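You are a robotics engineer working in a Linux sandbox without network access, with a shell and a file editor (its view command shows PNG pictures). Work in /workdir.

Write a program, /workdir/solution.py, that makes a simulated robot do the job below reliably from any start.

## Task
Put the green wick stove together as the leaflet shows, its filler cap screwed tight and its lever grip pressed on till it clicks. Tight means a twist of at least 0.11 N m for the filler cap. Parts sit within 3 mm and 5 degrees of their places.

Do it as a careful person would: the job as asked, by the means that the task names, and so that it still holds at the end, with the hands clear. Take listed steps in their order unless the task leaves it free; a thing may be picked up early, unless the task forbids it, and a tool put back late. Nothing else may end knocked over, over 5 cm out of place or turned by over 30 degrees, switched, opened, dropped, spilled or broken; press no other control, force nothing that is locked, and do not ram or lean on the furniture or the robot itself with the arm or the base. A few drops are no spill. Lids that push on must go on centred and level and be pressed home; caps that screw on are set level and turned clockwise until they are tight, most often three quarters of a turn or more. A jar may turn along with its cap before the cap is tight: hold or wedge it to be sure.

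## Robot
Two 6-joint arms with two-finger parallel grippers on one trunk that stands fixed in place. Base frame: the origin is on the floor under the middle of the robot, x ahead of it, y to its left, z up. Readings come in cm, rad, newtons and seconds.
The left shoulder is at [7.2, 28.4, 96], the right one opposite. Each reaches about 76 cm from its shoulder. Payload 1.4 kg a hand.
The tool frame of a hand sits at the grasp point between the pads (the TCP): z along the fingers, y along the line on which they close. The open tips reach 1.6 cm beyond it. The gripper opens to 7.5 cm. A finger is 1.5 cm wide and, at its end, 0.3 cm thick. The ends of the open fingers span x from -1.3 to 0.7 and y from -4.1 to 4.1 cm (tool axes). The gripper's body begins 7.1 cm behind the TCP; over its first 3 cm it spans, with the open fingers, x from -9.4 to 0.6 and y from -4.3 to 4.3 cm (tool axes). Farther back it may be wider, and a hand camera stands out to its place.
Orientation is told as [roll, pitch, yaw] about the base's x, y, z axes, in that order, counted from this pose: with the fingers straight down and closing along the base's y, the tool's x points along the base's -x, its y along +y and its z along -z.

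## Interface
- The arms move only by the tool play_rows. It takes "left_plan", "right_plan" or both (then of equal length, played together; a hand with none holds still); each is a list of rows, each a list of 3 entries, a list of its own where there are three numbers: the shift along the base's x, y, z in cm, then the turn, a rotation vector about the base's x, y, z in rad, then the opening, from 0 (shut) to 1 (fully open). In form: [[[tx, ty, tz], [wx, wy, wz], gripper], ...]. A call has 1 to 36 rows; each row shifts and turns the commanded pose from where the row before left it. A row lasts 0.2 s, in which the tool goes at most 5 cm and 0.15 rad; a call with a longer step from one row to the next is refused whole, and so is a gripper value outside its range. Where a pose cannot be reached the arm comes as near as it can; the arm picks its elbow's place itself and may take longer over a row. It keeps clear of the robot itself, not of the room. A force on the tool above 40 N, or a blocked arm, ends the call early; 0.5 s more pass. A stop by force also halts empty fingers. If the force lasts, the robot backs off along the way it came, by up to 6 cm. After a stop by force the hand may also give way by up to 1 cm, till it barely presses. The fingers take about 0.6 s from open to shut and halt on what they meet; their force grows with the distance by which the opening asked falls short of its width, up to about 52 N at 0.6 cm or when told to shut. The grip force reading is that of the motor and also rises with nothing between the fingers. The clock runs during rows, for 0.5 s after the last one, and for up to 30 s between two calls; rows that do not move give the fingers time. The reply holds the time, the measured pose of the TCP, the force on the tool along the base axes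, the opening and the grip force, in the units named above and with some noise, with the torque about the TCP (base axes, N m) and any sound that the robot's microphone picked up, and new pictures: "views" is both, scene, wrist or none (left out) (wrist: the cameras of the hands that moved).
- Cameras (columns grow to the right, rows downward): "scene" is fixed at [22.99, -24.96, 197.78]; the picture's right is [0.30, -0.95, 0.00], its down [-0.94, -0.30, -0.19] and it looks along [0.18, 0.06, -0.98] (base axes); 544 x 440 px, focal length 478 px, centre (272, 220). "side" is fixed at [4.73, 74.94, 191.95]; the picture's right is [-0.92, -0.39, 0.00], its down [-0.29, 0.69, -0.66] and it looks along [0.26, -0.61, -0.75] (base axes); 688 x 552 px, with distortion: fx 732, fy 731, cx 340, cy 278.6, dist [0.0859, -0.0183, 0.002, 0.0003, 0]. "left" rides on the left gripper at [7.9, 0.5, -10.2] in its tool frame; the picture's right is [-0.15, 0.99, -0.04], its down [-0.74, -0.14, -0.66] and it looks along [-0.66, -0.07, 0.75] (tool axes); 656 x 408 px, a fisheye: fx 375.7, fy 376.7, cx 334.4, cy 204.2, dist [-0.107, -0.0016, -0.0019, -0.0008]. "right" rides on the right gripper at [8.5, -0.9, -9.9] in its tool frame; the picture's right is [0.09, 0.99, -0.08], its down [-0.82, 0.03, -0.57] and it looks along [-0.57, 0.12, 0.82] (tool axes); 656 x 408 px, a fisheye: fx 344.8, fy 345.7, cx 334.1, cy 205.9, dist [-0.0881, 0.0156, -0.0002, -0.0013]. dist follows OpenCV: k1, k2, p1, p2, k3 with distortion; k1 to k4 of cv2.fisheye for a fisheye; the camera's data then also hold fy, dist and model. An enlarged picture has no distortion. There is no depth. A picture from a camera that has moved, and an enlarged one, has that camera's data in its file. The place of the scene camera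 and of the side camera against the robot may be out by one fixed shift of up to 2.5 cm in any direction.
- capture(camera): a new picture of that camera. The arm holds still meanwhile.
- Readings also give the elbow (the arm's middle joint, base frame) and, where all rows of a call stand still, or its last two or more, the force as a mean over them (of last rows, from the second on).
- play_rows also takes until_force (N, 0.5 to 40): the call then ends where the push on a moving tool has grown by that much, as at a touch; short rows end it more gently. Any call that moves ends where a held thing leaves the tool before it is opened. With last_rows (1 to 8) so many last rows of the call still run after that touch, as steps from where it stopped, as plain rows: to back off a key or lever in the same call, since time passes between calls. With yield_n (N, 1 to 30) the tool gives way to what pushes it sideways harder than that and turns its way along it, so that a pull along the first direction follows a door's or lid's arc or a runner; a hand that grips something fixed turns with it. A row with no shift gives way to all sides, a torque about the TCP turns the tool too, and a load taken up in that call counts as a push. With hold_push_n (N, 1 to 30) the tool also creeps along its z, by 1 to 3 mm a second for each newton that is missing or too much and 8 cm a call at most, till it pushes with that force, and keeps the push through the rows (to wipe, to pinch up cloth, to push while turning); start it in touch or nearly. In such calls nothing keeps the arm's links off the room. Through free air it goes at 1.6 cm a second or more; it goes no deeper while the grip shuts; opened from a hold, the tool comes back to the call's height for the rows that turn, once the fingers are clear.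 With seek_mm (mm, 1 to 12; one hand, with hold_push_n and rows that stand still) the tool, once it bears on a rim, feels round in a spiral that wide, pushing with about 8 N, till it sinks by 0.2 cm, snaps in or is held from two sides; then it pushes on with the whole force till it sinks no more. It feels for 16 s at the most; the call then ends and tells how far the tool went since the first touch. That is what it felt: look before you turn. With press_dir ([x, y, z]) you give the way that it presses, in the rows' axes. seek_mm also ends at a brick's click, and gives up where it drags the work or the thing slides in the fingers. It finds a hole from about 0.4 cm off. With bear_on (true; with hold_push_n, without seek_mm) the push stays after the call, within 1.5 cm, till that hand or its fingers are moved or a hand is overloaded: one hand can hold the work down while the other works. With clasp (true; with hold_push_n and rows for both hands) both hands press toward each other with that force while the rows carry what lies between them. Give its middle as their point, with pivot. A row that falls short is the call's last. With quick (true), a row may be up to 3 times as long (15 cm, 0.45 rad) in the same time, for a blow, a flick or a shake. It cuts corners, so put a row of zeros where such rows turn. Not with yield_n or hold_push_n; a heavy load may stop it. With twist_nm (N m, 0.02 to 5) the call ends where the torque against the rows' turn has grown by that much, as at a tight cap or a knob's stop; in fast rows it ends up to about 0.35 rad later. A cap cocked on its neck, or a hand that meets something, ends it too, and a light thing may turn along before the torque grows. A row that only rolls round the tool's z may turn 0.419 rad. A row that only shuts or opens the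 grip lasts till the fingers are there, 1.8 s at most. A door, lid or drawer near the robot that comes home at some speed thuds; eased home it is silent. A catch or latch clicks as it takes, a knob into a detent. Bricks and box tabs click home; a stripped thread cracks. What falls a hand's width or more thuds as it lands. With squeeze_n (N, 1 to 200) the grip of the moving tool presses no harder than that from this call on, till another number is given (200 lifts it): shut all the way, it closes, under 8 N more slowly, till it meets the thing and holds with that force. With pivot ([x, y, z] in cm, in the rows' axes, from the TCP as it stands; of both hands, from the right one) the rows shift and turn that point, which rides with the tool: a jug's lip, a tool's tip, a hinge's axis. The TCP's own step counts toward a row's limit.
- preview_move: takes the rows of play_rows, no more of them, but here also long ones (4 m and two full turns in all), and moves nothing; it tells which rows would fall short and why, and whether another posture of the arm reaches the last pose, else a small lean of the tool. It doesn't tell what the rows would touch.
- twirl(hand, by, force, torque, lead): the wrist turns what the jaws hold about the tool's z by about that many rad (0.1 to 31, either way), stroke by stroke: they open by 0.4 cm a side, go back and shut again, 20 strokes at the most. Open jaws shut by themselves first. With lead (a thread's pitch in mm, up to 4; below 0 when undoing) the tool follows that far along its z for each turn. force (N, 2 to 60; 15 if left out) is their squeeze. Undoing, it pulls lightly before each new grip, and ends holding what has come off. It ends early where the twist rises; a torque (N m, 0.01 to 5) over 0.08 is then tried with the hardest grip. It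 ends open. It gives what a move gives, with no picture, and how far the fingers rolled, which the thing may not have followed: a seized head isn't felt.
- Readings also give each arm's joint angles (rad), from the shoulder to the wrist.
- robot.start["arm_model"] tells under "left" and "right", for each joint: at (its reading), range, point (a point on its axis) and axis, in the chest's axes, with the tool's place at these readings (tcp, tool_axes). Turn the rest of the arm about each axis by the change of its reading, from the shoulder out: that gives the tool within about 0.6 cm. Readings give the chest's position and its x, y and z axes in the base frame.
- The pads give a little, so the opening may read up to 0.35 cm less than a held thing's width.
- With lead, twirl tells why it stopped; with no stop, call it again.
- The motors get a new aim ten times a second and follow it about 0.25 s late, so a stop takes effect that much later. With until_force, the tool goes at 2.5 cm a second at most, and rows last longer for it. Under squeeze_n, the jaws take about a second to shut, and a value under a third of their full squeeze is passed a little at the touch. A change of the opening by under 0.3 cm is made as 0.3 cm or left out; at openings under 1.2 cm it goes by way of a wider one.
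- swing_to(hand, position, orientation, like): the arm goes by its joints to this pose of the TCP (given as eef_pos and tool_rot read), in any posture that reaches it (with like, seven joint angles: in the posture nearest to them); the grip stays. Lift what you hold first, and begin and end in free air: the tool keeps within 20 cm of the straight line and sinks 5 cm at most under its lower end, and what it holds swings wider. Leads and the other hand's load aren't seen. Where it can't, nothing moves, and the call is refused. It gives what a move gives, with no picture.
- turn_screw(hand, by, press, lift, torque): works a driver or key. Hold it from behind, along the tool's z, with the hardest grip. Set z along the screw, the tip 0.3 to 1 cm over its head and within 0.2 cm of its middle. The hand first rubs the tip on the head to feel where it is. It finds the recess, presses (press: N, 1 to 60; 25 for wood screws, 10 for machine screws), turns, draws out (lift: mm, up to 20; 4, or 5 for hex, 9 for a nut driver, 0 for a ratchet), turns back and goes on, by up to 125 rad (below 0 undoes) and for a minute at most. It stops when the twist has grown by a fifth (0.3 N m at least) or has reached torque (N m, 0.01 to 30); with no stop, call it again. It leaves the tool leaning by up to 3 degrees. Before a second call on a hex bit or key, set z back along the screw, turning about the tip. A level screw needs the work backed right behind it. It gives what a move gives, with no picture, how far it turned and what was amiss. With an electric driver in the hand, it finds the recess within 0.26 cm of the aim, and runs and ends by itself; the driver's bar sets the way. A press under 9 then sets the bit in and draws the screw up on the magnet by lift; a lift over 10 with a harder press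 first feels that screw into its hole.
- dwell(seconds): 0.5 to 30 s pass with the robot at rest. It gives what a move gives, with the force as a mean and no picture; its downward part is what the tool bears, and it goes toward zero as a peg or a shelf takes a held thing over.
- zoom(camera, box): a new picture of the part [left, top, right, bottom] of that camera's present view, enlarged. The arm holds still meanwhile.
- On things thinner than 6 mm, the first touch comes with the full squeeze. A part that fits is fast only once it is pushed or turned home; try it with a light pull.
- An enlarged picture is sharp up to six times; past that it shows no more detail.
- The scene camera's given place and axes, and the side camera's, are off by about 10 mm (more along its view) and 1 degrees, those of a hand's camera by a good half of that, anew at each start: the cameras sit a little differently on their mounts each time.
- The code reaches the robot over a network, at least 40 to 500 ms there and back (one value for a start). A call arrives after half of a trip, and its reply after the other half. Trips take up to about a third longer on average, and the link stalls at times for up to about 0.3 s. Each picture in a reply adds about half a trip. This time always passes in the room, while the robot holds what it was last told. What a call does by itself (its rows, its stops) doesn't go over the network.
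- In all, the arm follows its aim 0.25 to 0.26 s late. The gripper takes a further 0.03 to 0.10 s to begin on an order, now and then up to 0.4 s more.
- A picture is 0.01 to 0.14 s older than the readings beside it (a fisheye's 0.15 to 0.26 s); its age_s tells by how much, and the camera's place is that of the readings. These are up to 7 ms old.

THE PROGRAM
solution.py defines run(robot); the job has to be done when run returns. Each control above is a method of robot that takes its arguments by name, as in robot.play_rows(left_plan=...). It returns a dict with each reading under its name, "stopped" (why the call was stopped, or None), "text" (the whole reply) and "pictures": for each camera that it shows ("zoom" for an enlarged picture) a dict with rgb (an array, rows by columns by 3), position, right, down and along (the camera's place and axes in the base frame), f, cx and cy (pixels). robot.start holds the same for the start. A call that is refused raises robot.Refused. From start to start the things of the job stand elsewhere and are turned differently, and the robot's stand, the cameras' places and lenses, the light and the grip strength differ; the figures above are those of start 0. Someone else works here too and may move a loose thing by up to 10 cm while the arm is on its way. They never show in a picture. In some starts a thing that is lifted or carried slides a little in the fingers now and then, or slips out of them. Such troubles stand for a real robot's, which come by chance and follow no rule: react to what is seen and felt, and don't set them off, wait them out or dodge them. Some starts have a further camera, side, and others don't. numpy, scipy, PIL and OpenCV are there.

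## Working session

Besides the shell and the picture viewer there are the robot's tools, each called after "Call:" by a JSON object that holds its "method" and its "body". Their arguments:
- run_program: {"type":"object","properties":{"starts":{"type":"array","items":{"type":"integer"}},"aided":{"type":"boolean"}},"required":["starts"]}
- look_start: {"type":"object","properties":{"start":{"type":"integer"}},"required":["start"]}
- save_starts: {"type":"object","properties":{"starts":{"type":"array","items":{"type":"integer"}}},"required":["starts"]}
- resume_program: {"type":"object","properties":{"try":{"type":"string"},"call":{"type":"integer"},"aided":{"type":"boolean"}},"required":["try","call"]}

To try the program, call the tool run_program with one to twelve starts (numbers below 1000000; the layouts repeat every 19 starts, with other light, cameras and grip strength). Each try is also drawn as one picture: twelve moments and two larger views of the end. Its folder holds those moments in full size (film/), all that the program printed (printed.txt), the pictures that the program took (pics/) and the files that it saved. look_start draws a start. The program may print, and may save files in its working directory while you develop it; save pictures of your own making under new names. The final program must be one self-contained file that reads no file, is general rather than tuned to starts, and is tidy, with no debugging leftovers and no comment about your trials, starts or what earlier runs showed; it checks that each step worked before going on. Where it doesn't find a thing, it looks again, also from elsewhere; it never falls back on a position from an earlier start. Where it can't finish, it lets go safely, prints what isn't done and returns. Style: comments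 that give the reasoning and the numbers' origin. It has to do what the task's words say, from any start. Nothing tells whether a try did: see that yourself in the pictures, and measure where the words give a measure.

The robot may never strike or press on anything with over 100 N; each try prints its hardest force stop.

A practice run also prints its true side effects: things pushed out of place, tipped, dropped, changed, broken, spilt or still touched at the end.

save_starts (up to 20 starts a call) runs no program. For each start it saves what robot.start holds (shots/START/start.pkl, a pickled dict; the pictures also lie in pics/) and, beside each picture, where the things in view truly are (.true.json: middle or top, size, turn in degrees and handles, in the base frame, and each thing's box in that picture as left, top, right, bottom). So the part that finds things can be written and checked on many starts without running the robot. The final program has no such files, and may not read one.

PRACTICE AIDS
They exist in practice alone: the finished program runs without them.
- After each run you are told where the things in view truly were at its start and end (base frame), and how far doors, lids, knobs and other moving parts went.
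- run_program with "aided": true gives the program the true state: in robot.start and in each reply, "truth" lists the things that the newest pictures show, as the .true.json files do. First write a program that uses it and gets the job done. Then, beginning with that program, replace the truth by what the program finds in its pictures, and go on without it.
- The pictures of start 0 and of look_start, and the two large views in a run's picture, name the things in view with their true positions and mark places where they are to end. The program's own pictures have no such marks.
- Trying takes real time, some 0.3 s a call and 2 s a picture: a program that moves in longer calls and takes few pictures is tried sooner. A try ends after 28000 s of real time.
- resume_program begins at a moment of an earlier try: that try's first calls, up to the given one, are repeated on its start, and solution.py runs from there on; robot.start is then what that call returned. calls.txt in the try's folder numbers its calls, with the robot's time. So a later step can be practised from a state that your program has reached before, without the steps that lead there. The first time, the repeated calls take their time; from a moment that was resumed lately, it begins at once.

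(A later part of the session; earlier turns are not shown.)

```bash
cd /workdir; cat src/f_parts.py src/h_world.py src/i_hunt.py
```

```text
from e_kin import *

# ---------------------------------------------------------------------------
# The stove's parts and what else stands about. The sizes were measured in close-up pictures and
# hold for a tank 24 cm across; one common scale for them all is found at each start. Every
# origin is the middle of the underside, and the tank's x points along its lever.
# ---------------------------------------------------------------------------

TUBES = circle(3.8, 8, 1.2, 22.5 * DEG)  # where the wicks' feet end up
SOCKETS = circle(9.5, 3, 5.5, 30 * DEG)  # and the posts'
NECK, PIN = np.array([0, 9.6, 8.8]), np.array([14.2, 0, 8.2])  # their tops
PLATE = 9.42  # the floor of the burner plate
HOLE_DEPTH = 3.9
RACK_HOLES = {
    "long rack": [(x, y, 0.6) for x in (-5.4, -1.8, 1.8, 5.4) for y in (-2.0, 2.0)],
    "short rack": [(x, 0, 0.6) for x in (-4.5, 0, 4.5)],
}


def rod(radius, length, colour):
    return Shape(lathe([(0, 0), (radius - 0.16, 0), (radius, 0.3), (radius, length - 0.3),
                        (radius - 0.16, length), (0, length)], colour))


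def sleeve(inner, outer, height, colour, rim):
    return Shape(lathe([(inner, 0), (outer, 0), (outer, height), (inner, height), (inner, 0)],
                       colour, colours={2: rim}, blind=(0, 4)))


def fin(angle):
    side = [(7.0, 0), (10.4, 0), (10.4, 2.75), (4.0, 2.75), (4.0, 2.0)]
    return block([about(2, angle) @ [r, y, z] for r, z in side for y in (-0.28, 0.28)], BLACK)


def leaflet():
    """A card that leans back by 30 degrees, with the three darkest of its pictures."""
    lean = about(1, 30 * DEG)
    pictures = [circle(size, 12)[:, ::-1] * [1, 1, squat] + [0, y, z] for y, z, size, squat in
                ((14.8, 21.3, 3.9, 0.74), (-5.0, 4.2, 2.9, 1.15), (-15.2, 4.4, 3.4, 1.0))]
    card = np.array(list(itertools.product([0], (-20.8, 20.8), (0, 29.4))))
    return Shape(block(np.r_[card, card + [0.1, 0, 0]] @ lean.T, PAPER),
                 *[block(np.r_[p, p - [0.02, 0, 0]] @ lean.T, GREEN) for p in pictures])


SHAPES = {
    "tank": Shape(
        lathe([(11.935, 0), (11.935, 4.72), (11.29, 5.49), (0, 5.49)], GREEN, blind=(0,)),
        lathe([(0, 9.0), (6.69, 9.0), (6.69, 10.2), (6.43, 10.2), (6.43, PLATE), (0, PLATE)],
              IRON, colours={1: BLACK, 3: BLACK}),
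        lathe([(0.955, 5.49), (0.955, 8.8), (0.79, 8.8), (0, 8.8)], BRASS, NECK, {2: IRON}),
        lathe([(0.35, 6.8), (0.35, 8.0), (0.25, 8.2), (0, 8.2)], STEEL, PIN, blind=(1,)),
        box((3, 15.2), (-0.85, 0.85), (6.5, 6.8), STEEL),
        *[lathe([(0.75, PLATE), (0.75, 10.2), (0.6, 10.2), (0.6, 9.43), (0, 9.43)], IRON, at,
                {1: STEEL, 3: BLACK}, blind=(3,)) for at in TUBES],
        *[lathe([(0.75, 5.49), (0.75, 9.0)], IRON, at, blind=(0, 1)) for at in TUBES],
        *[lathe([(1.04, 5.49), (1.04, 8.5), (0.78, 8.5), (0.78, 5.5), (0, 5.5)], GREEN, at,
                {1: PALE_GREEN, 3: BLACK}, blind=(3,)) for at in SOCKETS]),
    "grip": Shape(lathe([(0, 0.01), (0.49, 0.01), (0.79, 0), (1.09, 2.4), (0.79, 2.8), (0, 2.8)],
                        RED, colours={0: BLACK})),
    "cap": Shape(lathe([(0, 0), (1.61, 0), (1.61, 1.97), (0, 1.97)], BRASS)),
    "wick": rod(0.45, 11.0, COTTON),
    "narrow sleeve": sleeve(2.7, 2.84, 8.0, TIN, COTTON),
    "spreader": Shape(lathe([(0, 0.8), (3.1, 0.8), (3.1, 1.04), (0.7, 1.24), (0.7, 2.64),
                             (0.5, 2.87), (0, 2.87)], IRON, colours={3: BLACK}),
                      lathe([(0, 0), (2.4, 0), (2.4, 0.8)], IRON, blind=(2,))),
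    "wide sleeve": sleeve(4.78, 4.93, 9.0, TIN, COTTON),
    "shield": sleeve(5.95, 6.1, 10.0, GREEN, PALE_GREEN),
    "post": rod(0.59, 14.5, BLACK),
    "ring": Shape(lathe([(6.38, 1.55), (11.02, 1.55), (11.02, 2.9), (10.76, 2.9), (10.76, 1.8),
                         (6.38, 1.8), (6.38, 1.55)], GREEN, colours={2: PALE_GREEN}, blind=(6,)),
                  *[lathe([(0.59, 1.8), (0, 1.9)], STEEL, at) for at in SOCKETS],
                  *[lathe([(0, 0), (1.0, 0), (1.0, 1.55)], STEEL, at, blind=(2,))
                    for at in SOCKETS]),
    "stand": Shape(lathe([(7.0, 0), (8.1, 0), (8.1, 0.6), (7.0, 0.6), (7.0, 0)], BLACK,
                         blind=(4,)), *[fin((45 + 90 * k) * DEG) for k in range(4)]),
    "long rack": Shape(box((-7.25, 7.25), (-3.75, 3.75), (0, 4.5), OAK)),
    "short rack": Shape(box((-6.75, 6.75), (-3.0, 3.0), (0, 4.5), OAK)),
    "leaflet": leaflet(),
}
# How often a shape repeats in a full turn about its z; the others are round.
SYMMETRY = {"tank": 1, "leaflet": 1, "long rack": 2, "short rack": 2, "ring": 3, "stand": 4}
RODS, FASTENED = ("wick", "post"), ("grip", "cap")
SLEEVES = ("narrow sleeve", "wide sleeve", "shield")
ROLLERS = RODS + FASTENED + SLEEVES  # these can lie on their side
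# How far a part rises from its seat till it is free of it.
SEAT_DEPTH = {"grip": 1.3, "cap": 1.03, "wick": 9.0, "narrow sleeve": 2.8, "spreader": 0.8,
              "wide sleeve": 10.1, "shield": 10.1, "post": 3.0, "ring": 1.55, "stand": 1.1}


def seats(name, scale):
    """Where parts of that name belong, in the tank's frame."""
    ring = SOCKETS[0, 2] + 14.5 - SEAT_DEPTH["ring"]
    heights = {"spreader": PLATE + 8.0 - SEAT_DEPTH["spreader"], "ring": ring, "stand": ring + 1.8}
    places = {"grip": [PIN - SEAT_DEPTH["grip"] * UP], "cap": [NECK - SEAT_DEPTH["cap"] * UP],
              "wick": TUBES, "post": SOCKETS}
    return pose(np.array(places.get(name, [heights.get(name, PLATE) * UP])) * scale)


def respun(name, T, like):
    """The pose T of a part, turned within its symmetry so as to be nearest to another pose."""
    spin = yaw_of(inv(T) @ like)
    if name in SYMMETRY:
        spin -= wrap(spin, 2 * np.pi / SYMMETRY[name])
    return T @ upright((0, 0, 0), spin)
from g_arm import *

# ---------------------------------------------------------------------------
# The room as the cameras have shown it
# ---------------------------------------------------------------------------

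# The robot's own shelf and mast, measured in the scene camera's pictures.
TRUNK = Thing("trunk", Shape(box((-6.5, 16.8), (-44, 44), (79, 89), BLACK, edges=False),
                             box((-6.5, 1), (-3.5, 3.5), (89, 170), BLACK, edges=False)), np.eye(4))
NO_SLACK = np.zeros((6, 6))
NUDGED = spread([0.5, 0.5, 0.01], [0.001, 0.001, 0.05])  # what a touch may do to a standing thing
SHOWING = {"cap": 0.78}  # it mirrors the dark hand, and so only this share of its edges shows


def extent(*things):
    return np.concatenate([thing.at(thing.shape.extent) for thing in things])


class Part(Thing):
    """A thing whose pose is a frame of the belief."""

    def __init__(self, world, name, parent, T, doubt):
        self.world, self.name, self.shape = world, name, SHAPES[name]
        self.frame = Frame(world.belief, parent, inv(parent.T) @ T, doubt)
        self.known = False  # whether it has ever been found
        self.refuted = []  # poses at which it seemed to be since it went missing, but wasn't
        self.like_post = 0.0  # for a rod: by how much a post suits its picture better than a wick
        self.searches = 0  # that were in vain
        self.home = None  # for a rack or the tank: where it stood before a hand first moved it
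        self.seat = None  # its place on the tank, once it is well in it

    @property
    def T(self):
        return self.frame.T

    @property
    def scale(self):
        return 1.0 if self.name == "leaflet" else self.world.scale


class World:
    def __init__(self, robot):
        self.robot, self.belief, self.random = robot, Belief(), np.random.default_rng(0)
        self.parts, self.missing, self.tank, self.sounds = [], [], None, []
        self.mishaps = 0  # since the last part went into its place
        self.top = None  # the edges of the area in which there surely is table
        # Only where the search begins: a table of the usual height, parts of about their size.
        self.table = Frame(self.belief, None, pose([0, 0, 74]), spread([0, 0, 1.2], 0))
        self.size = self.belief.take(spread([0.04, 0, 0], 0)).start
        self.arms = [Arm(self, "left"), Arm(self, "right")]
        self.cameras = {arm.side: arm.camera for arm in self.arms}
        for name in sorted({"scene", "side"} & set(robot.start["pictures"])):
            given = camera_pose(robot.start["pictures"][name])
            self.cameras[name] = Frame(self.belief, None, given, spread(1.8, 0.018))

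    @property
    def scale(self):
        return 0.96 + self.belief.x[self.size]

    @property
    def fixed(self):
        return list(self.cameras)[2:]

    @property
    def level(self):
        return self.table.T[2, 3]

    def call(self, control, **arguments):
        try:
            reply = getattr(self.robot, control)(**arguments)
        except self.robot.Refused as refusal:
            raise Trouble(str(refusal)) from refusal
        self.sounds += [line for line in reply["text"].splitlines() if "heard" in line]
        for arm in self.arms if control != "zoom" else ():
            arm.read(reply)
        return reply

    def other(self, arm):
        return self.arms[arm is self.arms[0]]

    def named(self, *names):
        return [part for part in self.parts if part.name in names]

    def on(self, frame):
        return [part for part in self.parts if part.frame.parent is frame]

    def owner(self, frame):
        return next((part for part in self.parts if part.frame is frame), None)

    def mislay(self, part):
        part.frame.put(self.table, part.T, NO_SLACK)
        self.parts.remove(part)
        self.missing.append(part)

    def lose(self, part):
        """Note that a part isn't where it was believed to be, and break off the step."""
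        self.mislay(part)
        raise Trouble(f"the {part.name} isn't where it was")

    def add(self, name, parent, T, doubt):
        self.parts.append(Part(self, name, parent, T, doubt))
        return self.parts[-1]

    def things(self, *without):
        return [TRUNK] + [part.placed(part.T) for part in self.parts if part not in without]

    def scenery(self, *without):
        """All that can hide something from a camera."""
        things = self.things(*without)
        for arm in self.arms:
            things.append(Balls(*arm.balls(arm.q, hand_balls(0)[:4])))
            things.append(Thing("hand", hand_shape(round(arm.gap, 1)), arm.T))
            if arm.held and arm.held.radius > 4:  # between the pads it lies in deep shadow
                things.append(Balls(apply(arm.T, [(0, 0, 0.4)]), np.array([1.7])))
        return things

    def zoom(self, name, window):
        picture = self.call("zoom", camera=name, box=[float(edge) for edge in window])
        return View(name, picture["pictures"]["zoom"], self.cameras[name].T)

    def close_up(self, name, points, margin=0.02):
        """An enlarged view of these points with `margin` rad to spare; None if out of sight."""
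        lens = self.robot.start["pictures"][name]
        size = np.array(lens["rgb"].shape[1::-1])
        local = apply(inv(self.cameras[name].T), points)
        off_axis = np.minimum(np.arctan2(norm(local[:, :2]), local[:, 2]), 1.3)
        if lens.get("model") == "fisheye":
            off_axis *= 1 + lens["dist"][0] * off_axis ** 2
        else:
            off_axis = np.tan(off_axis)
        pixels = lens["f"] * off_axis[:, None] * unit(local[:, :2]) + [lens["cx"], lens["cy"]]
        low, high = np.maximum(pixels.min(0), 0), np.minimum(pixels.max(0), size)
        if np.any(high < low + 2):
            return None
        # No finer than the sixfold that is sharp, nor than the shapes are true (14 cm a picture).
        half = max(np.max(high - low) / 2 + margin * lens["f"], size.min() / 12,
                   7 * lens["f"] / np.median(norm(local)))
        middle = (low + high) / 2
        return self.zoom(name, [*np.maximum(middle - half, 0), *np.minimum(middle + half, size)])

    def sensitivity(self, camera, part):
        """How the step of a part as a camera sees it depends on the belief."""
        J = part.frame.twists() - camera.twists()
        H = np.concatenate([J[:3] + np.cross(J[3:].T, part.T[:3, 3]).T, J[3:], 0 * J[:3]])
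        H[6, self.size] = part.name != "leaflet"
        return H

    def doubt(self, view, part, slack=NO_SLACK):
        """The covariance of that step, if the part may have moved by `slack` on its parent."""
        H = self.sensitivity(self.cameras[view.name], part)
        own = H[:, part.frame.slot]
        swelling = 0.02 + 0.4 / view.detail(part.middle)
        return (H @ self.belief.P @ H.T + own @ slack @ own.T
                + np.diag(np.square([0.012] * 3 + [0.0007] * 3 + [0.001] + [swelling] * 2)))

    def absorb(self, view, part, fit):
        """The iterated Kalman update from one fit."""
        belief, camera = self.belief, self.cameras[view.name]
        x, T, scale = belief.x.copy(), part.T, part.scale
        for _ in range(3):
            back = view.T @ inv(camera.T)
            axes = np.eye(STEP)
            axes[:3, :3] = axes[3:6, 3:6] = back[:3, :3]
            H, doubt = axes @ self.sensitivity(camera, part), axes @ self.doubt(view, part) @ axes.T
            base = np.r_[between(T, back @ part.T), part.scale - scale, 0, 0] - H @ (belief.x - x)
            gain = belief.P @ H.T @ np.linalg.inv(fit.information @ doubt + np.eye(STEP))
            belief.x = x + gain @ (fit.pull - fit.information @ base)
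        belief.P -= gain @ (fit.information @ H @ belief.P)
        belief.P = (belief.P + belief.P.T) / 2
        view.T = camera.T

    def match(self, view, part, slack):
        """The best fit of a part near where it is believed; None if it can't be seen there."""
        view.T = self.cameras[view.name].T
        thing, others = part.placed(part.T), self.scenery(part)
        outline, doubt = Outline(view, thing, others, most=150), self.doubt(view, part, slack)
        if len(outline) < 15 or outline.share < 0.12:
            return None
        fit = Fit(view, thing, others, doubt, np.zeros(STEP), (6, 4, 3, 2, 2))
        for step in rough_steps(view, thing, others, doubt) if fit.support < 0.85 else ():
            found = Fit(view, thing, others, doubt, step, (9, 6, 4, 3, 2, 2))
            if found.support > fit.support + 0.04 and found.count > fit.count / 2:
                fit = found
            if fit.support > 0.8:
                break
        fit.support /= SHOWING.get(part.name, 1)
        slides = part.name in RODS and part.frame.parent in self.arms
        return lengthwise(view, thing, others, doubt, fit) if slides else fit

    def sight(self, view, part, slack=NO_SLACK, need=0.55):
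        """Learn from a view of a part, which may have moved by `slack`. True if the picture
        bears it out, False if it doesn't, None if the part is hidden from this camera."""
        fit = view and self.match(view, part, slack)
        if fit is None:
            return None
        if fit.support < need:
            return False
        if fit.surprise(self.doubt(view, part, slack)) + 4 < fit.surprise(self.doubt(view, part)):
            if fit.support < 0.65 or (fit.outline.share < 0.25 and fit.count < 150):
                return None  # too poor a glimpse to prove a move
            part.frame.loosen(slack)
        self.absorb(view, part, fit)
        return True

    def locate(self, views, part, slack):
        """Whether the views bear a part out; None if none shows its place. One view alone may be
        fooled. So if they disagree or show a move, each gets its turn to lead, once the part is
        kept to its place, and the outcome counts that suits them all best."""
        belief, outcomes = self.belief, []
        x, P, guess = belief.x, belief.P, part.frame.guess
        for lead, leeway in [*((lead, slack) for lead in range(len(views))), (0, NO_SLACK)]:
            belief.x, belief.P, part.frame.guess, votes = x.copy(), P.copy(), guess, []
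            for view in views[lead:] + views[:lead]:
                verdict = self.sight(view, part, leeway / 9 ** sum(votes))
                votes += [] if verdict is None else [verdict]
            if not outcomes and all(votes) and part.frame.guess is guess:
                return bool(votes) or None
            margins = np.array([self.margin(view, part) for view in views])
            outcomes.append((margins, belief.x, belief.P, part.frame.guess))
        margins, belief.x, belief.P, part.frame.guess = max(outcomes, key=lambda it: it[0].sum())
        return bool(np.maximum(margins, -0.2).sum() >= 0)  # a clear view outweighs a blind one

    def margin(self, view, part):
        """The share of a part's edges that a view shows just where they are believed to be, less
        the share that may come about by chance."""
        view.T = self.cameras[view.name].T
        fit = Fit(view, part.placed(part.T), self.scenery(part), self.doubt(view, part),
                  np.zeros(STEP), (3, 2))
        is_seen = fit.count >= 15 and fit.outline.share >= 0.12
        return fit.support / SHOWING.get(part.name, 1) - 0.6 if is_seen else 0.0

    def look(self, slacks, points=None, cameras=None):
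        """Locate parts, each of which may have moved by its slack; the nearest camera leads."""
        points = extent(*slacks) if points is None else points
        names = sorted(cameras or self.cameras,
                       key=lambda name: norm(self.cameras[name].T[:3, 3] - points.mean(0)))
        views = list(filter(None, (self.close_up(name, points) for name in names)))
        return [self.locate(views, part, slack) for part, slack in slacks.items()]
from h_world import *

# ---------------------------------------------------------------------------
# Finding things whose place isn't known
# ---------------------------------------------------------------------------

WORK_AREA = np.array([(14.0, -84.0), (80.0, 78.0)])  # what the two arms can reach of a table
VIVID = {"cap": BRASS, "grip": RED}
ON_TABLE = spread([0.7, 0.7, 0.01], [0.001, 0.001, 0.1])


def lying(name):
    """The pose of a round part on its side, over the point that it lies on."""
    shape = SHAPES[name]
    taper = 7 * DEG if name == "grip" else 0
    T = pose(axes=about(1, np.pi / 2 - taper)) @ pose(-shape.middle)
    return shifted(T, -UP * apply(T, shape.extent)[:, 2].min())


def headings(name, rest):
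    """Yaws so close together that no edge moves by more than 1.2 cm from one to the next."""
    standing = abs(rest[2, 2]) > 0.9
    if standing and name not in SYMMETRY:
        return [0.0]
    if name == "leaflet":  # it faces its reader
        return np.arange(-0.35, 0.36, 0.05)
    period = 2 * np.pi / (SYMMETRY[name] if standing else 1 if name in ("grip", "cap") else 2)
    count = int(period * max(SHAPES[name].radius, 2.5) / 1.2) + 1
    return np.arange(count) * period / count


def rests(name):
    """The ways in which a part may rest on the table, the usual one first."""
    ways = [np.eye(4)] * (name not in RODS) + [lying(name)] * (name in ROLLERS)
    return ways[::-1] if name == "grip" else ways


def guises(part, riders):
    """The shapes to look for: the part with what stands on it. A rack whose rods aren't known yet
    has mostly wicks or mostly posts; the tint of the wicks here lets a few posts pass."""
    loads = [[dict(body, at=apply(rider.frame.local, [*body["at"], 0])[:2] / part.scale,
                   profile=body["profile"] + [0, rider.frame.local[2, 3] / part.scale])
              for rider in riders for body in rider.shape.bodies[:1]]]
    if part.name in RACK_HOLES and not part.known:
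        loads = [[lathe([(r, 4.5), (r, top), (0, top)], tint, at, blind=(0,))
                  for at in RACK_HOLES[part.name]]
                 for r, top, tint in ((0.48, 11.5, 1.18 * np.array(OAK)), (0.59, 15.0, BLACK))]
    return [Shape(*part.shape.bodies, *load) for load in loads]


def lattice(low, high, gap):
    return np.stack(np.meshgrid(*map(np.arange, low, high, [gap, gap])), -1).reshape(-1, 2)


def around(place, reach):
    return place[:2] + np.array([[-reach], [reach]])


def hue(tones):
    return tones - np.mean(tones, -1, keepdims=True)


class Hunt:
    """The search of one view for a part that rests on the table somewhere in an area."""

    def __init__(self, world, view, part, area):
        self.world, self.view, self.part, self.area = world, view, part, area
        view.T, self.others = world.cameras[view.name].T, world.scenery(part)
        places = self.open_places(area, 3.0, 0.0)
        self.wood = np.median(self.tones(places), 0) if len(places) else tone(WOOD)

    def tones(self, places):
        return tone(self.view.colours(self.view.project(places)[None], 1.4)[0])

    def vivid(self, tones):
        """Which tones have more of the part's own strong colour than shading could give wood."""
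        own = hue(tone(VIVID[self.part.name]) - tone(WOOD))
        return hue(tones - self.wood) @ own > 0.35 * own @ own

    def open_places(self, area, gap, height):
        """Places so high over the table that are in the picture and not behind a known thing."""
        places = np.insert(lattice(*area, gap), 2, self.world.level + height, 1)
        places, eye = places[self.view.inside(self.view.project(places))], self.view.T[:3, 3]
        return places[cast(self.others, eye, places - eye)[0] > 1]

    def candidates(self, part, rest, yaws, area, keep):
        """The poses whose edges suit the picture best; `rest` is how the part lies."""
        view, found = self.view, []
        tiles = np.ceil((area[1] - area[0]) / 24).astype(int)
        size = (area[1] - area[0]) / tiles
        middle = part.placed(rest).middle
        for tile in np.ndindex(*tiles):
            corners = area[0] + size * (np.array(tile) + [[0], [1]])
            places = self.open_places(corners, 0.55, middle[2])
            if part.name in VIVID and len(places):
                places = places[self.vivid(self.tones(places))]
            for yaw in yaws if len(places) else ():
                T = upright(places.mean(0) - UP * middle[2], yaw) @ pose(-middle * [1, 1, 0]) @ rest
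                outline = Outline(view, part.placed(T), [], 0.35 * view.detail(T[:3, 3]), most=100)
                if len(outline) < 12:
                    continue
                poses = shifted(T, places - places.mean(0))
                poses = poses[np.argsort(-outline.scores(poses, 17))[:200]]
                scores = outline.scores(poses, 100)
                for _ in range(3):
                    best = poses[scores.argmax()]
                    found.append((scores.max(), best))
                    scores = scores * (norm(poses[:, :3, 3] - best[:3, 3]) > 1.5)
        chosen = []
        for _, T in sorted(found, key=lambda item: -item[0]):
            rivals = sum(norm(T[:3, 3] - other[:3, 3]) < 2.5 for other in chosen)
            if len(chosen) < keep and rivals < min(len(yaws), 4):
                chosen.append(T)
        return chosen

    def merit(self, fit):
        """How sure a find is: the support of its edges, less what speaks against it."""
        view, thing = self.view, fit.thing
        corners, border = view.project(thing.at(thing.shape.extent)), 2 * view.detail(thing.middle)
        low, high = corners.min(0) - border, corners.max(0) + border
        pixels = lattice(low, high, np.max(high - low) / 50)
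        pixels = pixels[view.inside(pixels)]
        (depth, tint), (behind, _) = (cast(things, view.T[:3, 3], view.rays(pixels))
                                      for things in ([thing], self.others))
        own, bare = depth < behind, np.isinf(np.minimum(depth, behind))
        if own.sum() < 5 or bare.sum() < 5:
            return 0.0
        tones = tone(view.colours(pixels[None], 1.0)[0])
        ground = np.percentile(tones[bare], 65, 0)
        expected = np.median(tone(tint[own]), 0) - tone(WOOD)
        off = np.median(tones[own], 0) - ground - expected
        # The allowances are twice the scatter of true finds; strong colours scatter more.
        against = [norm(hue(off)) - 0.15 - 0.5 * norm(hue(expected)),
                   (abs(off.mean()) - 0.4 - 0.3 * abs(expected.mean())) / 2,
                   norm(hue(ground - self.wood)) - 0.1, np.mean(self.wood - ground) - 0.4,
                   0.45 - fit.outline.share,
                   0.2 * (clearance(self.others, thing.at(thing.shape.skin(1.0)), 0.0, 1) < 0.1)]
        if thing.name in VIVID:  # its colour has to end at its edges
            against.append(3 * np.mean(self.vivid(tones[bare])) - 0.15)
        return fit.support - np.sum(np.maximum(against, 0))

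    def finds(self, rests, within=None):
        """Merits and poses, the best first."""
        world, part, finds = self.world, self.part, [(0.0, self.part.T)]
        for rest in (pose(T[:3, 3] * part.scale, T[:3, :3]) for T in rests):
            areas, yaws = [self.area if within is None else within], headings(part.name, rest)
            if part.name == "tank":  # nearly round: first its place, then its turn
                drum = Thing("drum", Shape(*part.shape.bodies[:2]), rest, part.scale)
                areas = [around(T[:3, 3], 3) for T in self.candidates(drum, rest, [0], *areas, 4)]
            for T in (T for area in areas for T in self.candidates(part, rest, yaws, area, 12)):
                part.frame.put(world.table, T, ON_TABLE)
                fit = world.match(self.view, part, NO_SLACK)
                if fit and fit.count:
                    finds.append((self.merit(fit), nudge(T, fit.step[:6] * [1, 1, 0, 0, 0, 1])))
        return sorted(finds, key=lambda find: -find[0])
```

```bash
cd /workdir; cat src/k_survey.py src/l_plan.py
```

```text
from j_route import *

# ---------------------------------------------------------------------------
# The first look round, and getting to know the robot's own errors
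# ---------------------------------------------------------------------------

ANYWHERE = spread([2.5, 2.5, 0.01], [0.001, 0.001, 0.15])
IN_RACK = spread([0.08, 0.08, 0.05], [0.02, 0.02, 0])  # the holes are wider than the rods
SWEEP = [(47.0, y) for y in range(-74, 80, 25)]  # pictures round these cover the work area
SURE = 0.62  # the merit that true finds pass in a close-up


def panorama(world, name):
    """All that a fixed camera sees, three times as sharp: nine enlarged pictures joined."""
    third = np.array(world.robot.start["pictures"][name]["rgb"].shape[1::-1]) / 3
    tiles = [world.zoom(name, [*third * tile, *third * tile + third]) for tile in np.ndindex(3, 3)]
    f = np.median([tile.f for tile in tiles])
    low = f * np.min([-(tile.centre + 0.5) / tile.f for tile in tiles], 0)
    high = f * np.max([(tile.size - tile.centre - 0.5) / tile.f for tile in tiles], 0)
    width, height = np.round(high - low).astype(int)
    rgb = np.zeros((height, width, 3), np.uint8)
    for tile in tiles:
        placing = np.c_[np.eye(2) * f / tile.f, -low - 0.5 - tile.centre * f / tile.f]
        cv2.warpAffine(np.ascontiguousarray(tile.rgb), placing, (width, height), rgb,
                       borderMode=cv2.BORDER_TRANSPARENT)
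    return View(name, dict(rgb=rgb, f=f, cx=-low[0], cy=-low[1]), tiles[0].T)


def spot(world, view, part, ways):
    """Search a view for a part and check the best finds in a close-up: merit and pose."""
    area = WORK_AREA + [35 * (part.name == "leaflet"), 0]
    checked = [(0.0, T) for T in (np.eye(4), *part.refuted)]
    for merit, T in Hunt(world, view, part, area).finds(ways):
        thing, enough = part.placed(T), len(checked) > len(part.refuted) + 3
        if merit < max([0.45] + [best - 0.25 for best, _ in checked]) or enough:
            break
        if all(norm(thing.middle - part.placed(old).middle) > 2 for _, old in checked):
            close = world.close_up(view.name, extent(thing), 0.03) or view
            checked.append(Hunt(world, close, part, area).finds(ways, around(thing.middle, 1.6))[0])
    return max(checked, key=lambda found: found[0])


def find(world, view, part, ways):
    """Where on the table a view shows a part with all that stands on it; else None."""
    last, riders = part.T, world.on(part.frame)
    shapes = guises(part, riders)
    world.parts = [other for other in world.parts if other not in riders]
    for part.shape in shapes:
        merit, T = spot(world, view, part, ways)
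        if merit >= SURE:
            break
    part.shape = SHAPES[part.name]
    world.parts += riders
    part.frame.put(world.table, last, NO_SLACK)
    return T if merit >= SURE else None


def sweep(world, places=SWEEP):
    """Views of the table from the hands' cameras, for what the fixed ones don't show."""
    for arm in world.arms:
        for target in np.insert(places, 2, world.level, 1):
            if abs(target[1] - arm.linkage.foot[1, 3]) < 45:
                poses = varied(arm, viewpoints(world, arm, target, 6)[0], 2)
                for _ in tour(world, arm, poses, 5):
                    yield world.close_up(arm.side, target + circle(24, 8))
        park(world, arm)


def check_cameras(world, tank):
    """Tie the fixed cameras to the tank, and do without a side camera that doesn't show it."""
    for name in world.fixed:
        view = world.close_up(name, extent(tank), 0.06)
        if not world.sight(view, tank, need=0.7) and name == "side":
            del world.cameras[name]


def calibrate(world, arm, tank):
    """The hands are read some degrees off. Views of the tank from many postures tell by what."""
    poses = varied(arm, viewpoints(world, arm, tank.middle, 7)[0], 9)
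    for turn, _ in enumerate(tour(world, arm, poses, 6)):
        view = world.close_up(arm.side, extent(tank), 0.12 if turn < 2 else 0.03)
        # The filter's first steps are too long for its linear model: trust them less.
        world.belief.fade(arm.play, 0, arm.PLAY * max(1, 4 - turn) ** 2)
        world.sight(view, tank, need=0.7)
        world.belief.fade(arm.play, 0, arm.PLAY)
    park(world, arm)


def fill(world, rack, cameras):
    """Stand a rod in each hole. The three that look the most like posts are taken for them."""
    holes, leads = rack.at(RACK_HOLES[rack.name]), []
    views = [world.close_up(name, np.r_[holes, holes + 15 * UP]) for name in cameras]
    for hole in holes:
        leads.append(0.0)
        for view, name in itertools.product(filter(None, views), RODS):
            thing = Thing(name, SHAPES[name], pose(hole), world.scale)
            outline = Outline(view, thing, world.scenery())
            if len(outline) > 8:
                leads[-1] += np.mean(outline.search(5)[1]) * (1 if name == "post" else -1)
    for hole, lead in zip(holes, leads):
        rod = world.add("wick", rack.frame, pose(hole), IN_RACK)
        rod.known, rod.like_post = True, lead
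    for rank, rod in enumerate(sorted(world.named(*RODS), key=lambda rod: -rod.like_post)):
        rod.name = "post" if rank < len(SOCKETS) else "wick"
        rod.shape = SHAPES[rod.name]


def search(world, views, needed):
    """Go through views for the missing parts, resting in their usual way, till these are seen."""
    for view in filter(None, views):
        for part in list(world.missing):
            T = find(world, view, part, rests(part.name)[:1])
            if T is None:
                continue
            part.frame.put(world.table, T, ANYWHERE)
            if part.name != "leaflet":
                world.look({part: NO_SLACK}, cameras=[view.name])
            admit(world, part, sorted({view.name, *world.fixed}))
            if part is world.tank:
                check_cameras(world, part)
        if all(part.known for part in needed):
            return


def admit(world, part, cameras):
    world.missing.remove(part)
    world.parts.append(part)
    if part.name in RACK_HOLES and not part.known:
        fill(world, part, cameras)
    part.known, part.searches = True, 0


def vacancies(world, part):
    """The seats and racks' holes that are free for a part: their bases, and poses on these."""
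    own = seats(part.name, part.scale) if part.name in SEAT_DEPTH else []
    places = [(world.tank, seat) for seat in own]
    for rack in world.named(*RACK_HOLES) if part.name in RODS else ():
        places += [(rack, hole) for hole in pose(np.array(RACK_HOLES[rack.name]) * part.scale)]
    rivals = [other for other in world.named(part.name, *RODS) if other is not part]
    return [(base, local) for base, local in places
            if all(norm((base.T @ local - other.T)[:3, 3]) > 1.5 for other in rivals)]


def lookouts(world, place):
    """Views to search for what was last at that place, the cheapest first."""
    for name in 2 * world.fixed:
        for arm in world.arms:
            park(world, arm)
        yield panorama(world, name)
    yield from sweep(world, [place[:2]])
    yield from sweep(world)


def leads(world, part):
    """Where a missing part may be, as frames and poses. It may have fallen over, and if it was
    last over a hole or a seat, it may have dropped into that."""
    for base, local in vacancies(world, part):
        if norm((base.T @ local - part.T)[:2, 3]) < 1.4:
            yield base.frame, respun(part.name, base.T @ local, part.T)
    for view in filter(None, lookouts(world, part.middle)):
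        T = find(world, view, part, rests(part.name))
        if T is not None:
            yield world.table, T


def play(part):
    """How far off a part may come to rest when it is let go. A wick's tube leaves it little."""
    guided = part.name == "wick" and part.frame.parent is not part.world.table
    return IN_RACK if guided else spread([0.4, 0.4, 0.3], 0.05)


def examine(world, part, base, T):
    """Whether a missing part is at T, as all cameras see it, those of the hands from near by."""
    last = part.T
    part.frame.put(base, T, ON_TABLE if base is world.table else IN_RACK)
    top = np.r_[part.middle[:2], extent(part)[:, 2].max() + 0.5]
    for arm in world.arms:
        with contextlib.suppress(Trouble):
            watch(world, arm, top, [world.other(arm).T])
    if world.look({part: play(part)})[0]:
        return True
    part.refuted.append(T)
    part.frame.put(world.table, last, NO_SLACK)
    return False


def retrieve(world):
    """Search for each missing part, but give it up after the second time."""
    for part in [part for part in world.missing if part.searches < 2]:
        part.searches += 1
        if any(examine(world, part, *lead) for lead in leads(world, part)):
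            admit(world, part, list(world.cameras))
        part.refuted = []
    if world.tank in world.missing:
        raise Trouble("the tank is nowhere to be seen")


def survey(world):
    for arm in world.arms:
        park(world, arm)
    names = ["tank", "ring", "stand", "shield", "wide sleeve", "leaflet", "narrow sleeve",
             "long rack", "short rack", "spreader", "grip", "cap"]  # the plainest to see first
    world.missing = [Part(world, name, world.table, np.eye(4), ANYWHERE) for name in names]
    needed = [part for part in world.missing if part.name != "leaflet"]  # that is just in the way
    world.tank = needed[0]
    views = (panorama(world, name) for name in ("scene", "side") if name in world.fixed)
    search(world, views, needed)
    if not world.tank.known:
        search(world, sweep(world), [world.tank])
    if not world.tank.known:
        raise Trouble("the tank is nowhere to be seen")
    for arm in world.arms:
        calibrate(world, arm, world.tank)
    world.missing = [part for part in needed if not part.known]
    retrieve(world)
    world.top = ConvexHull(extent(*world.parts)[:, :2]).equations


def displaced(world, parts, cameras):
    """Those parts that aren't where they were: a glance at all, a close look at doubtful ones."""
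    parts = [part for part in parts if part.name != "leaflet"]
    views = [world.close_up(name, extent(*parts)) for name in cameras if parts]
    for part in parts:
        fits = (world.match(view, part, NO_SLACK) for view in filter(None, views))
        is_doubtful = any(fit and fit.support < 0.55 for fit in fits)
        if is_doubtful and world.look({part: NUDGED})[0] is False:
            yield part


def take_stock(world):
    """Someone may have moved a thing: see if all is in its place, and look round for what isn't."""
    strays = list(displaced(world, world.on(world.table), ["scene"]))
    for part in strays:
        world.mislay(part)
    if strays or world.mishaps:
        retrieve(world)
from k_survey import *

# ---------------------------------------------------------------------------
# Choosing the arm and the grasp
# ---------------------------------------------------------------------------

PINCH = np.array([0, 0, 0.8])  # on the tool: half way from its centre point to the fingertips
# For a hand heading along the part's x: where it may pinch, the width there, and the free space
# that each open finger gets. The hand may come from any heading, so sleeves are taken by their
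# wall and rings by their band at the side, where the fingers lie along it.
PINCHES = {
    "grip": ([(0, 0, 1.7), (0, 0, 1.4)], (2.1, 2.8), 0.65),
    "cap": ([(0, 0, 1.45)], 3.2, 0.85),
    "wick": ([(0, 0, 10.1)], 0.9, 0.65),
    "narrow sleeve": ([(0, 0, 6.0)], 5.7, 0.9),
    "spreader": ([(0, 0, 2.3)], 1.4, 0.8),
    "wide sleeve": ([(0, -4.78, 7.8), (0, 4.78, 7.8)], 0.3, 0.63),
    "shield": ([(0, -6.0, 9.25), (0, 6.0, 9.25)], 0.3, 0.53),
    "post": ([(0, 0, 12.9), (0, 0, 13.7)], 1.18, 0.65),
    "ring": ([(0, -8.65, 1.9), (0, 8.65, 1.9)], 4.64, 0.9),
    "stand": ([(0, -7.5, 1.15), (0, 7.5, 1.15)], 1.1, 0.7),
}
SPARE_ON_SEAT = {"shield": 0.18, "cap": 0.35}  # the wide sleeve and the burner plate are close by
YAWS, TILTS = np.arange(48) * 7.5 * DEG, np.arange(-18, 19) * 7.5 * DEG
AS_HELD = (-1, 0, 0)  # where `grasps` lists the one that a part is in
GOOD = 0.5  # a quality above which no detour is worth looking for


@functools.lru_cache(None)
def pinch_poses(name, scale):
    """Tool poses in a part's frame, by pinch, tilt and heading; at which of them the hand comes
    down clear of the rest of the part, even if a heading off; and the width of each pinch."""
    points, width, spare = PINCHES[name]
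    ahead = pose(scale * np.array(points)[:, None, None], hand_axes(0.0, TILTS[:, None]))
    usable = np.ones((len(points), len(TILTS), len(YAWS)), bool)
    if name == "grip":  # its second pinch is from end to end, which there are but two ways of
        ahead[1, :2, 0, :3, :3] = about(0, np.array([-90, 90]) * DEG) @ FINGERS_DOWN
        usable[1, 2:] = False
    tools = upright((0, 0, 0), YAWS) @ ahead @ pose(-PINCH)
    balls, part = hand_balls(np.max(width) + 2 * spare), Thing(name, SHAPES[name], np.eye(4), scale)
    for rise in (0,) if name in ROLLERS else (0, 0.7, 1.4, 2.1):
        clear = clearance([part], apply(tools, balls[:, :3]) + rise * UP, balls[:, 3], 0.3) > 0.1
        usable &= clear & np.roll(clear, 1, -1) & np.roll(clear, -1, -1)
    return tools, usable, scale * np.broadcast_to(width, len(points))


def grasps(part):
    """Those, and for a part in a hand one more pinch: the true one."""
    tools, usable, widths = pinch_poses(part.name, round(part.scale * 200) / 200)
    if isinstance(part.frame.parent, Arm):
        tools = np.r_[tools, 0 * tools[:1] + upright((0, 0, 0), YAWS) @ inv(part.frame.local)]
        widths = [*widths, part.frame.parent.width]
        usable = np.r_[usable, np.zeros_like(usable[:1])]
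        usable[AS_HELD[:2]] = True
    return tools, usable, widths


def quality(world, arm, part, tools, rise, gap, taken):
    """How well each of these tool poses serves to grasp a part, with a straight way `rise` cm up
    from it: about 1 with ample joint leeway and room round the hand, 0 if it can't be done.
    A grasp that is taken already has known errors, so it needs less margin."""
    balls, result = hand_balls(gap), np.zeros(len(tools))
    if gap < 3.1:  # farther back, jaws that shut on something thin might catch a rod as well
        balls = np.r_[balls, hand_balls(0)]
    centres, radii = balls[:, :3], balls[:, 3]
    leeway = np.minimum(arm.leeway(tools), arm.leeway(shifted(tools, rise * UP))) + 0.04 * taken
    heights = tools[:, 2, :3] @ centres.T + tools[:, 2, 3:] - radii - world.level
    # A pinch may be up to 0.6 cm shallower, so as to keep the tips off the table.
    body, tips = heights[:, centres[:, 2] < -3].min(1), heights.min(1) + 0.6
    keep = (leeway > LEEWAY) & (body > 0.8 - 0.4 * taken) & (tips > 0)
    if not keep.any():
        return result
    tools = tools[keep]
    rising = apply(tools, centres) + np.multiply.outer([0, 2, 4.5], UP)[:, None, None]
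    read = apply(arm.as_read(arm.joints(tools)), centres)  # by this the robot keeps off itself
    free = np.minimum(clearance(world.things(part), rising, radii, 1.0).min(0) + 0.25 * taken,
                      clearance([TRUNK, arm.shoulder], read, radii, 1.0) + 0.3)
    scores = np.clip([leeway[keep] / 0.3, free / 0.5, body[keep] / 2], 0, 2)
    # Among those that serve, an upright hand with level jaws is the best.
    awkward = 0.1 * np.arccos(np.clip(-tools[:, 2, 2], -1, 1)) + np.abs(tools[:, 2, 1]).clip(0, 0.2)
    result[keep] = ((free > 0.05) * np.minimum(scores.min(0), tips[keep] / 0.6).clip(0, 1)
                    * (0.8 + 0.05 * scores.sum(0) - awkward))
    return result


class Place:
    """A pose of a part on a base frame, and how well each arm grasps it there, or `drop` cm over
    it. `depth` is how far the part has to rise to be free."""

    def __init__(self, world, part, base, local, drop=0.0, share=1.0):
        self.part, self.base, self.local, self.drop = part, base, local, drop
        self.is_seat = base is world.tank.frame
        self.is_fast = self.is_seat and part.name in FASTENED
        self.depth = part.scale * (SEAT_DEPTH[part.name] if self.is_seat else
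                                   HOLE_DEPTH if world.owner(base) else 0.5)
        points, _, spare = PINCHES[part.name]
        spare = SPARE_ON_SEAT.get(part.name, spare) if self.is_seat else spare
        self.grasps, usable, widths = grasps(part)
        self.gaps = [round(min(width + 2 * spare, FULL_GAP), 1) for width in widths]
        self.free = self.each = np.zeros((2, *usable.shape))
        for side, pinch in np.ndindex(2, len(widths)):
            tools, taken = shifted(self.T, drop * UP) @ self.grasps[pinch], pinch == len(points)
            use = usable[pinch] & (np.abs(tools[..., 2, 1]) < 0.35 + 0.3 * taken)
            self.each[side, pinch][use] = (1 - 0.04 * pinch) * quality(
                world, world.arms[side], part, tools[use], self.depth - drop + 2.5,
                self.gaps[pinch], taken)
        if part.name == "post" and base in [rack.frame for rack in world.named("long rack")]:
            self.each[:, 1:] = 0  # while a tight post is drawn, it creeps 1 cm out of the fingers
        if self.is_fast and part.name == "cap":  # the longer the clockwise stroke, the better
            ahead = [np.roll(self.free, steps, -1) for steps in range(12)]
            self.each = np.minimum.accumulate(ahead).mean(0)
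        # Grasps that the part's symmetry makes the same count as the best of them.
        repeats = SYMMETRY.get(part.name, len(YAWS))
        self.serves = share * self.each.reshape(*self.each.shape[:-1], repeats, -1).max(-2)
        if base in world.arms:
            self.serves[:] = 0
            self.serves[(world.arms.index(base), *AS_HELD)] = 1

    @property
    def T(self):
        return self.base.T @ self.local

    def heading(self, index):
        """The best of the headings that count as one in `serves`."""
        same = np.arange(index[3], len(YAWS), self.serves.shape[-1])
        return same[self.each[index[:3]][same].argmax()]

    def grasp(self, index):
        return self.grasps[index[1], index[2], self.heading(index)]


class Move:
    """Carrying a part from one place to another; `worth` says how good each grasp is there."""

    def __init__(self, world, source, target, worth, discount=1.0):
        both = np.minimum(source.serves, worth) * (1 + 0.05 * (source.serves + worth))
        # After a mishap, don't insist on the very same grasp.
        both *= 1 - 0.1 * min(world.mishaps, 4) * world.random.random(both.shape)
        self.index = np.unravel_index(both.argmax(), both.shape)
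        self.value, self.arm = discount * both[self.index], world.arms[self.index[0]]
        self.part, self.source, self.target = source.part, source, target
        self.catch, self.way = None, []  # if the part is to rake something: that, and where along


def present_place(world, part):
    return Place(world, part, part.frame.parent, part.frame.local)


def postures(world, part):
    """Its present place. Of a rod that lies, the other end may be the top as well, and a short
    part that lies swivels into jaws that are somewhat askew."""
    yield present_place(world, part)
    if part.frame.parent is world.table and abs(part.T[2, 2]) < 0.5:
        turns = [np.pi] if part.name in RODS else [0.35, -0.35] * (part.name in FASTENED)
        for turn in turns:
            local = inv(world.table.T) @ upright(part.middle, turn) @ shifted(part.T, -part.middle)
            yield Place(world, part, world.table, local, share=np.cos(turn) ** 4)


def on_table(world, spots):
    """The table surely reaches as far as the things that stood on it."""
    return np.max(spots[..., :2] @ world.top[:, :2].T + world.top[:, 2], -1) < -3


def elbow_room(world, spots, *without):
    """How far spots on the table are from the other things."""
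    column = spots[..., None, :] + np.multiply.outer([1, 4, 7, 10], UP)
    free = clearance(world.things(*without), column, 0.0, without[0].radius + 6)
    for thing in set(world.named("ring", "stand", *SLEEVES)) - set(without):
        free[norm(spots - thing.T[:3, 3]) < thing.bore] = 0
    return free


def free_spots(world, part, count):
    """Roomy spots on the table, well apart from each other."""
    spots = np.insert(lattice(*WORK_AREA, 1.5), 2, world.level, 1)
    free = (elbow_room(world, spots, part) - part.radius) * on_table(world, spots)
    spots, free, chosen = spots[free > 1], free[free > 1], []
    apart = 30 - 0.5 * norm(spots[:, :2] - [35, 0])  # first where both arms reach well
    for _ in range(min(count, len(spots))):
        chosen.append(spots[np.argmax(np.minimum(apart, 14) + free - 0.15 * spots[:, 0])])
        apart = np.minimum(apart if len(chosen) > 1 else np.inf, norm(spots - chosen[-1]))
    return chosen


def stopovers(world, part):
    """Places at which a part can be let go and taken anew. Rods stand only in a rack."""
    for base, local in vacancies(world, part):
        if base is not world.tank and (part.name, base.name) != ("post", "long rack"):
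            yield Place(world, part, base.frame, local)
    rests = [np.eye(4)] * (part.name not in RODS)
    rests += [lying(part.name)] * int(part.name in ROLLERS and part.T[2, 2] < 0.7)
    for place, rest in itertools.product(free_spots(world, part, 12), rests):
        count = 1 + 3 * (part.name in SYMMETRY) if rest[2, 2] > 0.9 else 12
        for yaw in np.arange(count) * 2 * np.pi / SYMMETRY.get(part.name, 1) / count:
            T = upright(place, yaw) @ pose(rest[:3, 3] * part.scale, rest[:3, :3])
            yield Place(world, part, world.table, inv(world.table.T) @ T)


def detour(world, sources, targets):
    """The first of up to four moves that bring a part to a target by way of stopovers."""
    stops, moves = list(stopovers(world, sources[0].part)), []
    worth = np.max([target.serves for target in targets], 0)
    for discount in (0.6, 0.4, 0.27) if stops else ():
        worths = [np.minimum(stop.serves, np.minimum(stop.serves, worth).max()) for stop in stops]
        moves += [Move(world, source, *pair, discount)
                  for pair in zip(stops, worths) for source in sources]
        worth = np.max(worths, 0)
    return moves


def clearing(world, source):
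    """Moves that set a loose part aside which keeps the hands from the source."""
    part = source.part
    for other in world.on(world.table):
        near = norm(other.middle - part.middle) < other.radius + part.radius + 12
        if other is part or other.name not in PINCHES or not near:
            continue
        world.parts.remove(other)
        freed = present_place(world, part).serves.max()
        world.parts.append(other)
        if freed > source.serves.max() + 0.3:
            start = present_place(world, other)
            yield from (Move(world, start, stop, stop.serves, 0.25 * freed)
                        for stop in stopovers(world, other)
                        if norm(stop.T[:3, 3] - part.middle) > other.radius + 15)


def raking(world, part, sleeve):
    """Moves that put a sleeve over a small part which no hand gets at, and drag it to the open."""
    source, slack = present_place(world, sleeve), sleeve.bore - part.radius - 0.7
    for start in part.middle * [1, 1, 0] + circle(slack, 12, world.level) if slack > 0 else ():
        ways = start + polar(np.arange(0, 31, 2.5)[:, None], YAWS)
        ends = ways - polar(sleeve.bore - 1, YAWS)  # the part trails at the sleeve's wall
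        reach = np.min([norm(ends - arm.linkage.foot[:3, 3]) for arm in world.arms], 0)
        merit = np.minimum(elbow_room(world, ends, sleeve, part), 5) + np.minimum(100 - reach, 35)
        passable = (elbow_room(world, ways, sleeve, part) > sleeve.bore + 0.8) & (reach <= reach[0])
        merit *= np.minimum.accumulate(passable) * on_table(world, ends)
        steps, way = divmod(merit.argmax(), len(YAWS))
        if steps > 2:
            places = [Place(world, sleeve, world.table, inv(world.table.T) @ pose(spot))
                      for spot in ways[:steps + 1, way]]
            worth = np.min([place.serves for place in places], 0)
            move = Move(world, source, places[0], worth, 0.1 * (merit.max() / 40) ** 4)
            move.catch, move.way = part, places[1:]
            yield move


def best_move(moves):
    possible = [move for move in moves if move.value > 0]
    return max(possible, key=lambda move: move.value, default=None)


def next_move(world, parts, seat):
    """The best way to get one of these like parts to the seat, or nearer to it; if any."""
    # A socket far behind the shield may only be reached by letting the post fall the last cm.
    targets = [Place(world, parts[0], world.tank.frame, seat, drop, 1 - 0.6 * drop)
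               for drop in ((0.0, 1.0) if parts[0].name == "post" else (0.0,))]
    sources, moves = [], []
    for source in itertools.chain.from_iterable(postures(world, part) for part in parts):
        sources.append(source)
        moves += [Move(world, source, target, target.serves) for target in targets]
        if max(move.value for move in moves) > 0.95:
            break
    source = max(sources, key=lambda source: source.serves.max())
    if max(move.value for move in moves) < GOOD and not source.is_fast:
        moves += detour(world, [each for each in sources if each.part is source.part], targets)
        moves += clearing(world, source) if source.serves.max() < GOOD else []
    if max(move.value for move in moves) < 0.05 and source.base is world.table:
        for sleeve in world.named(*SLEEVES):
            moves += raking(world, source.part, sleeve) if sleeve.seat is None else []
    return best_move(moves)
```

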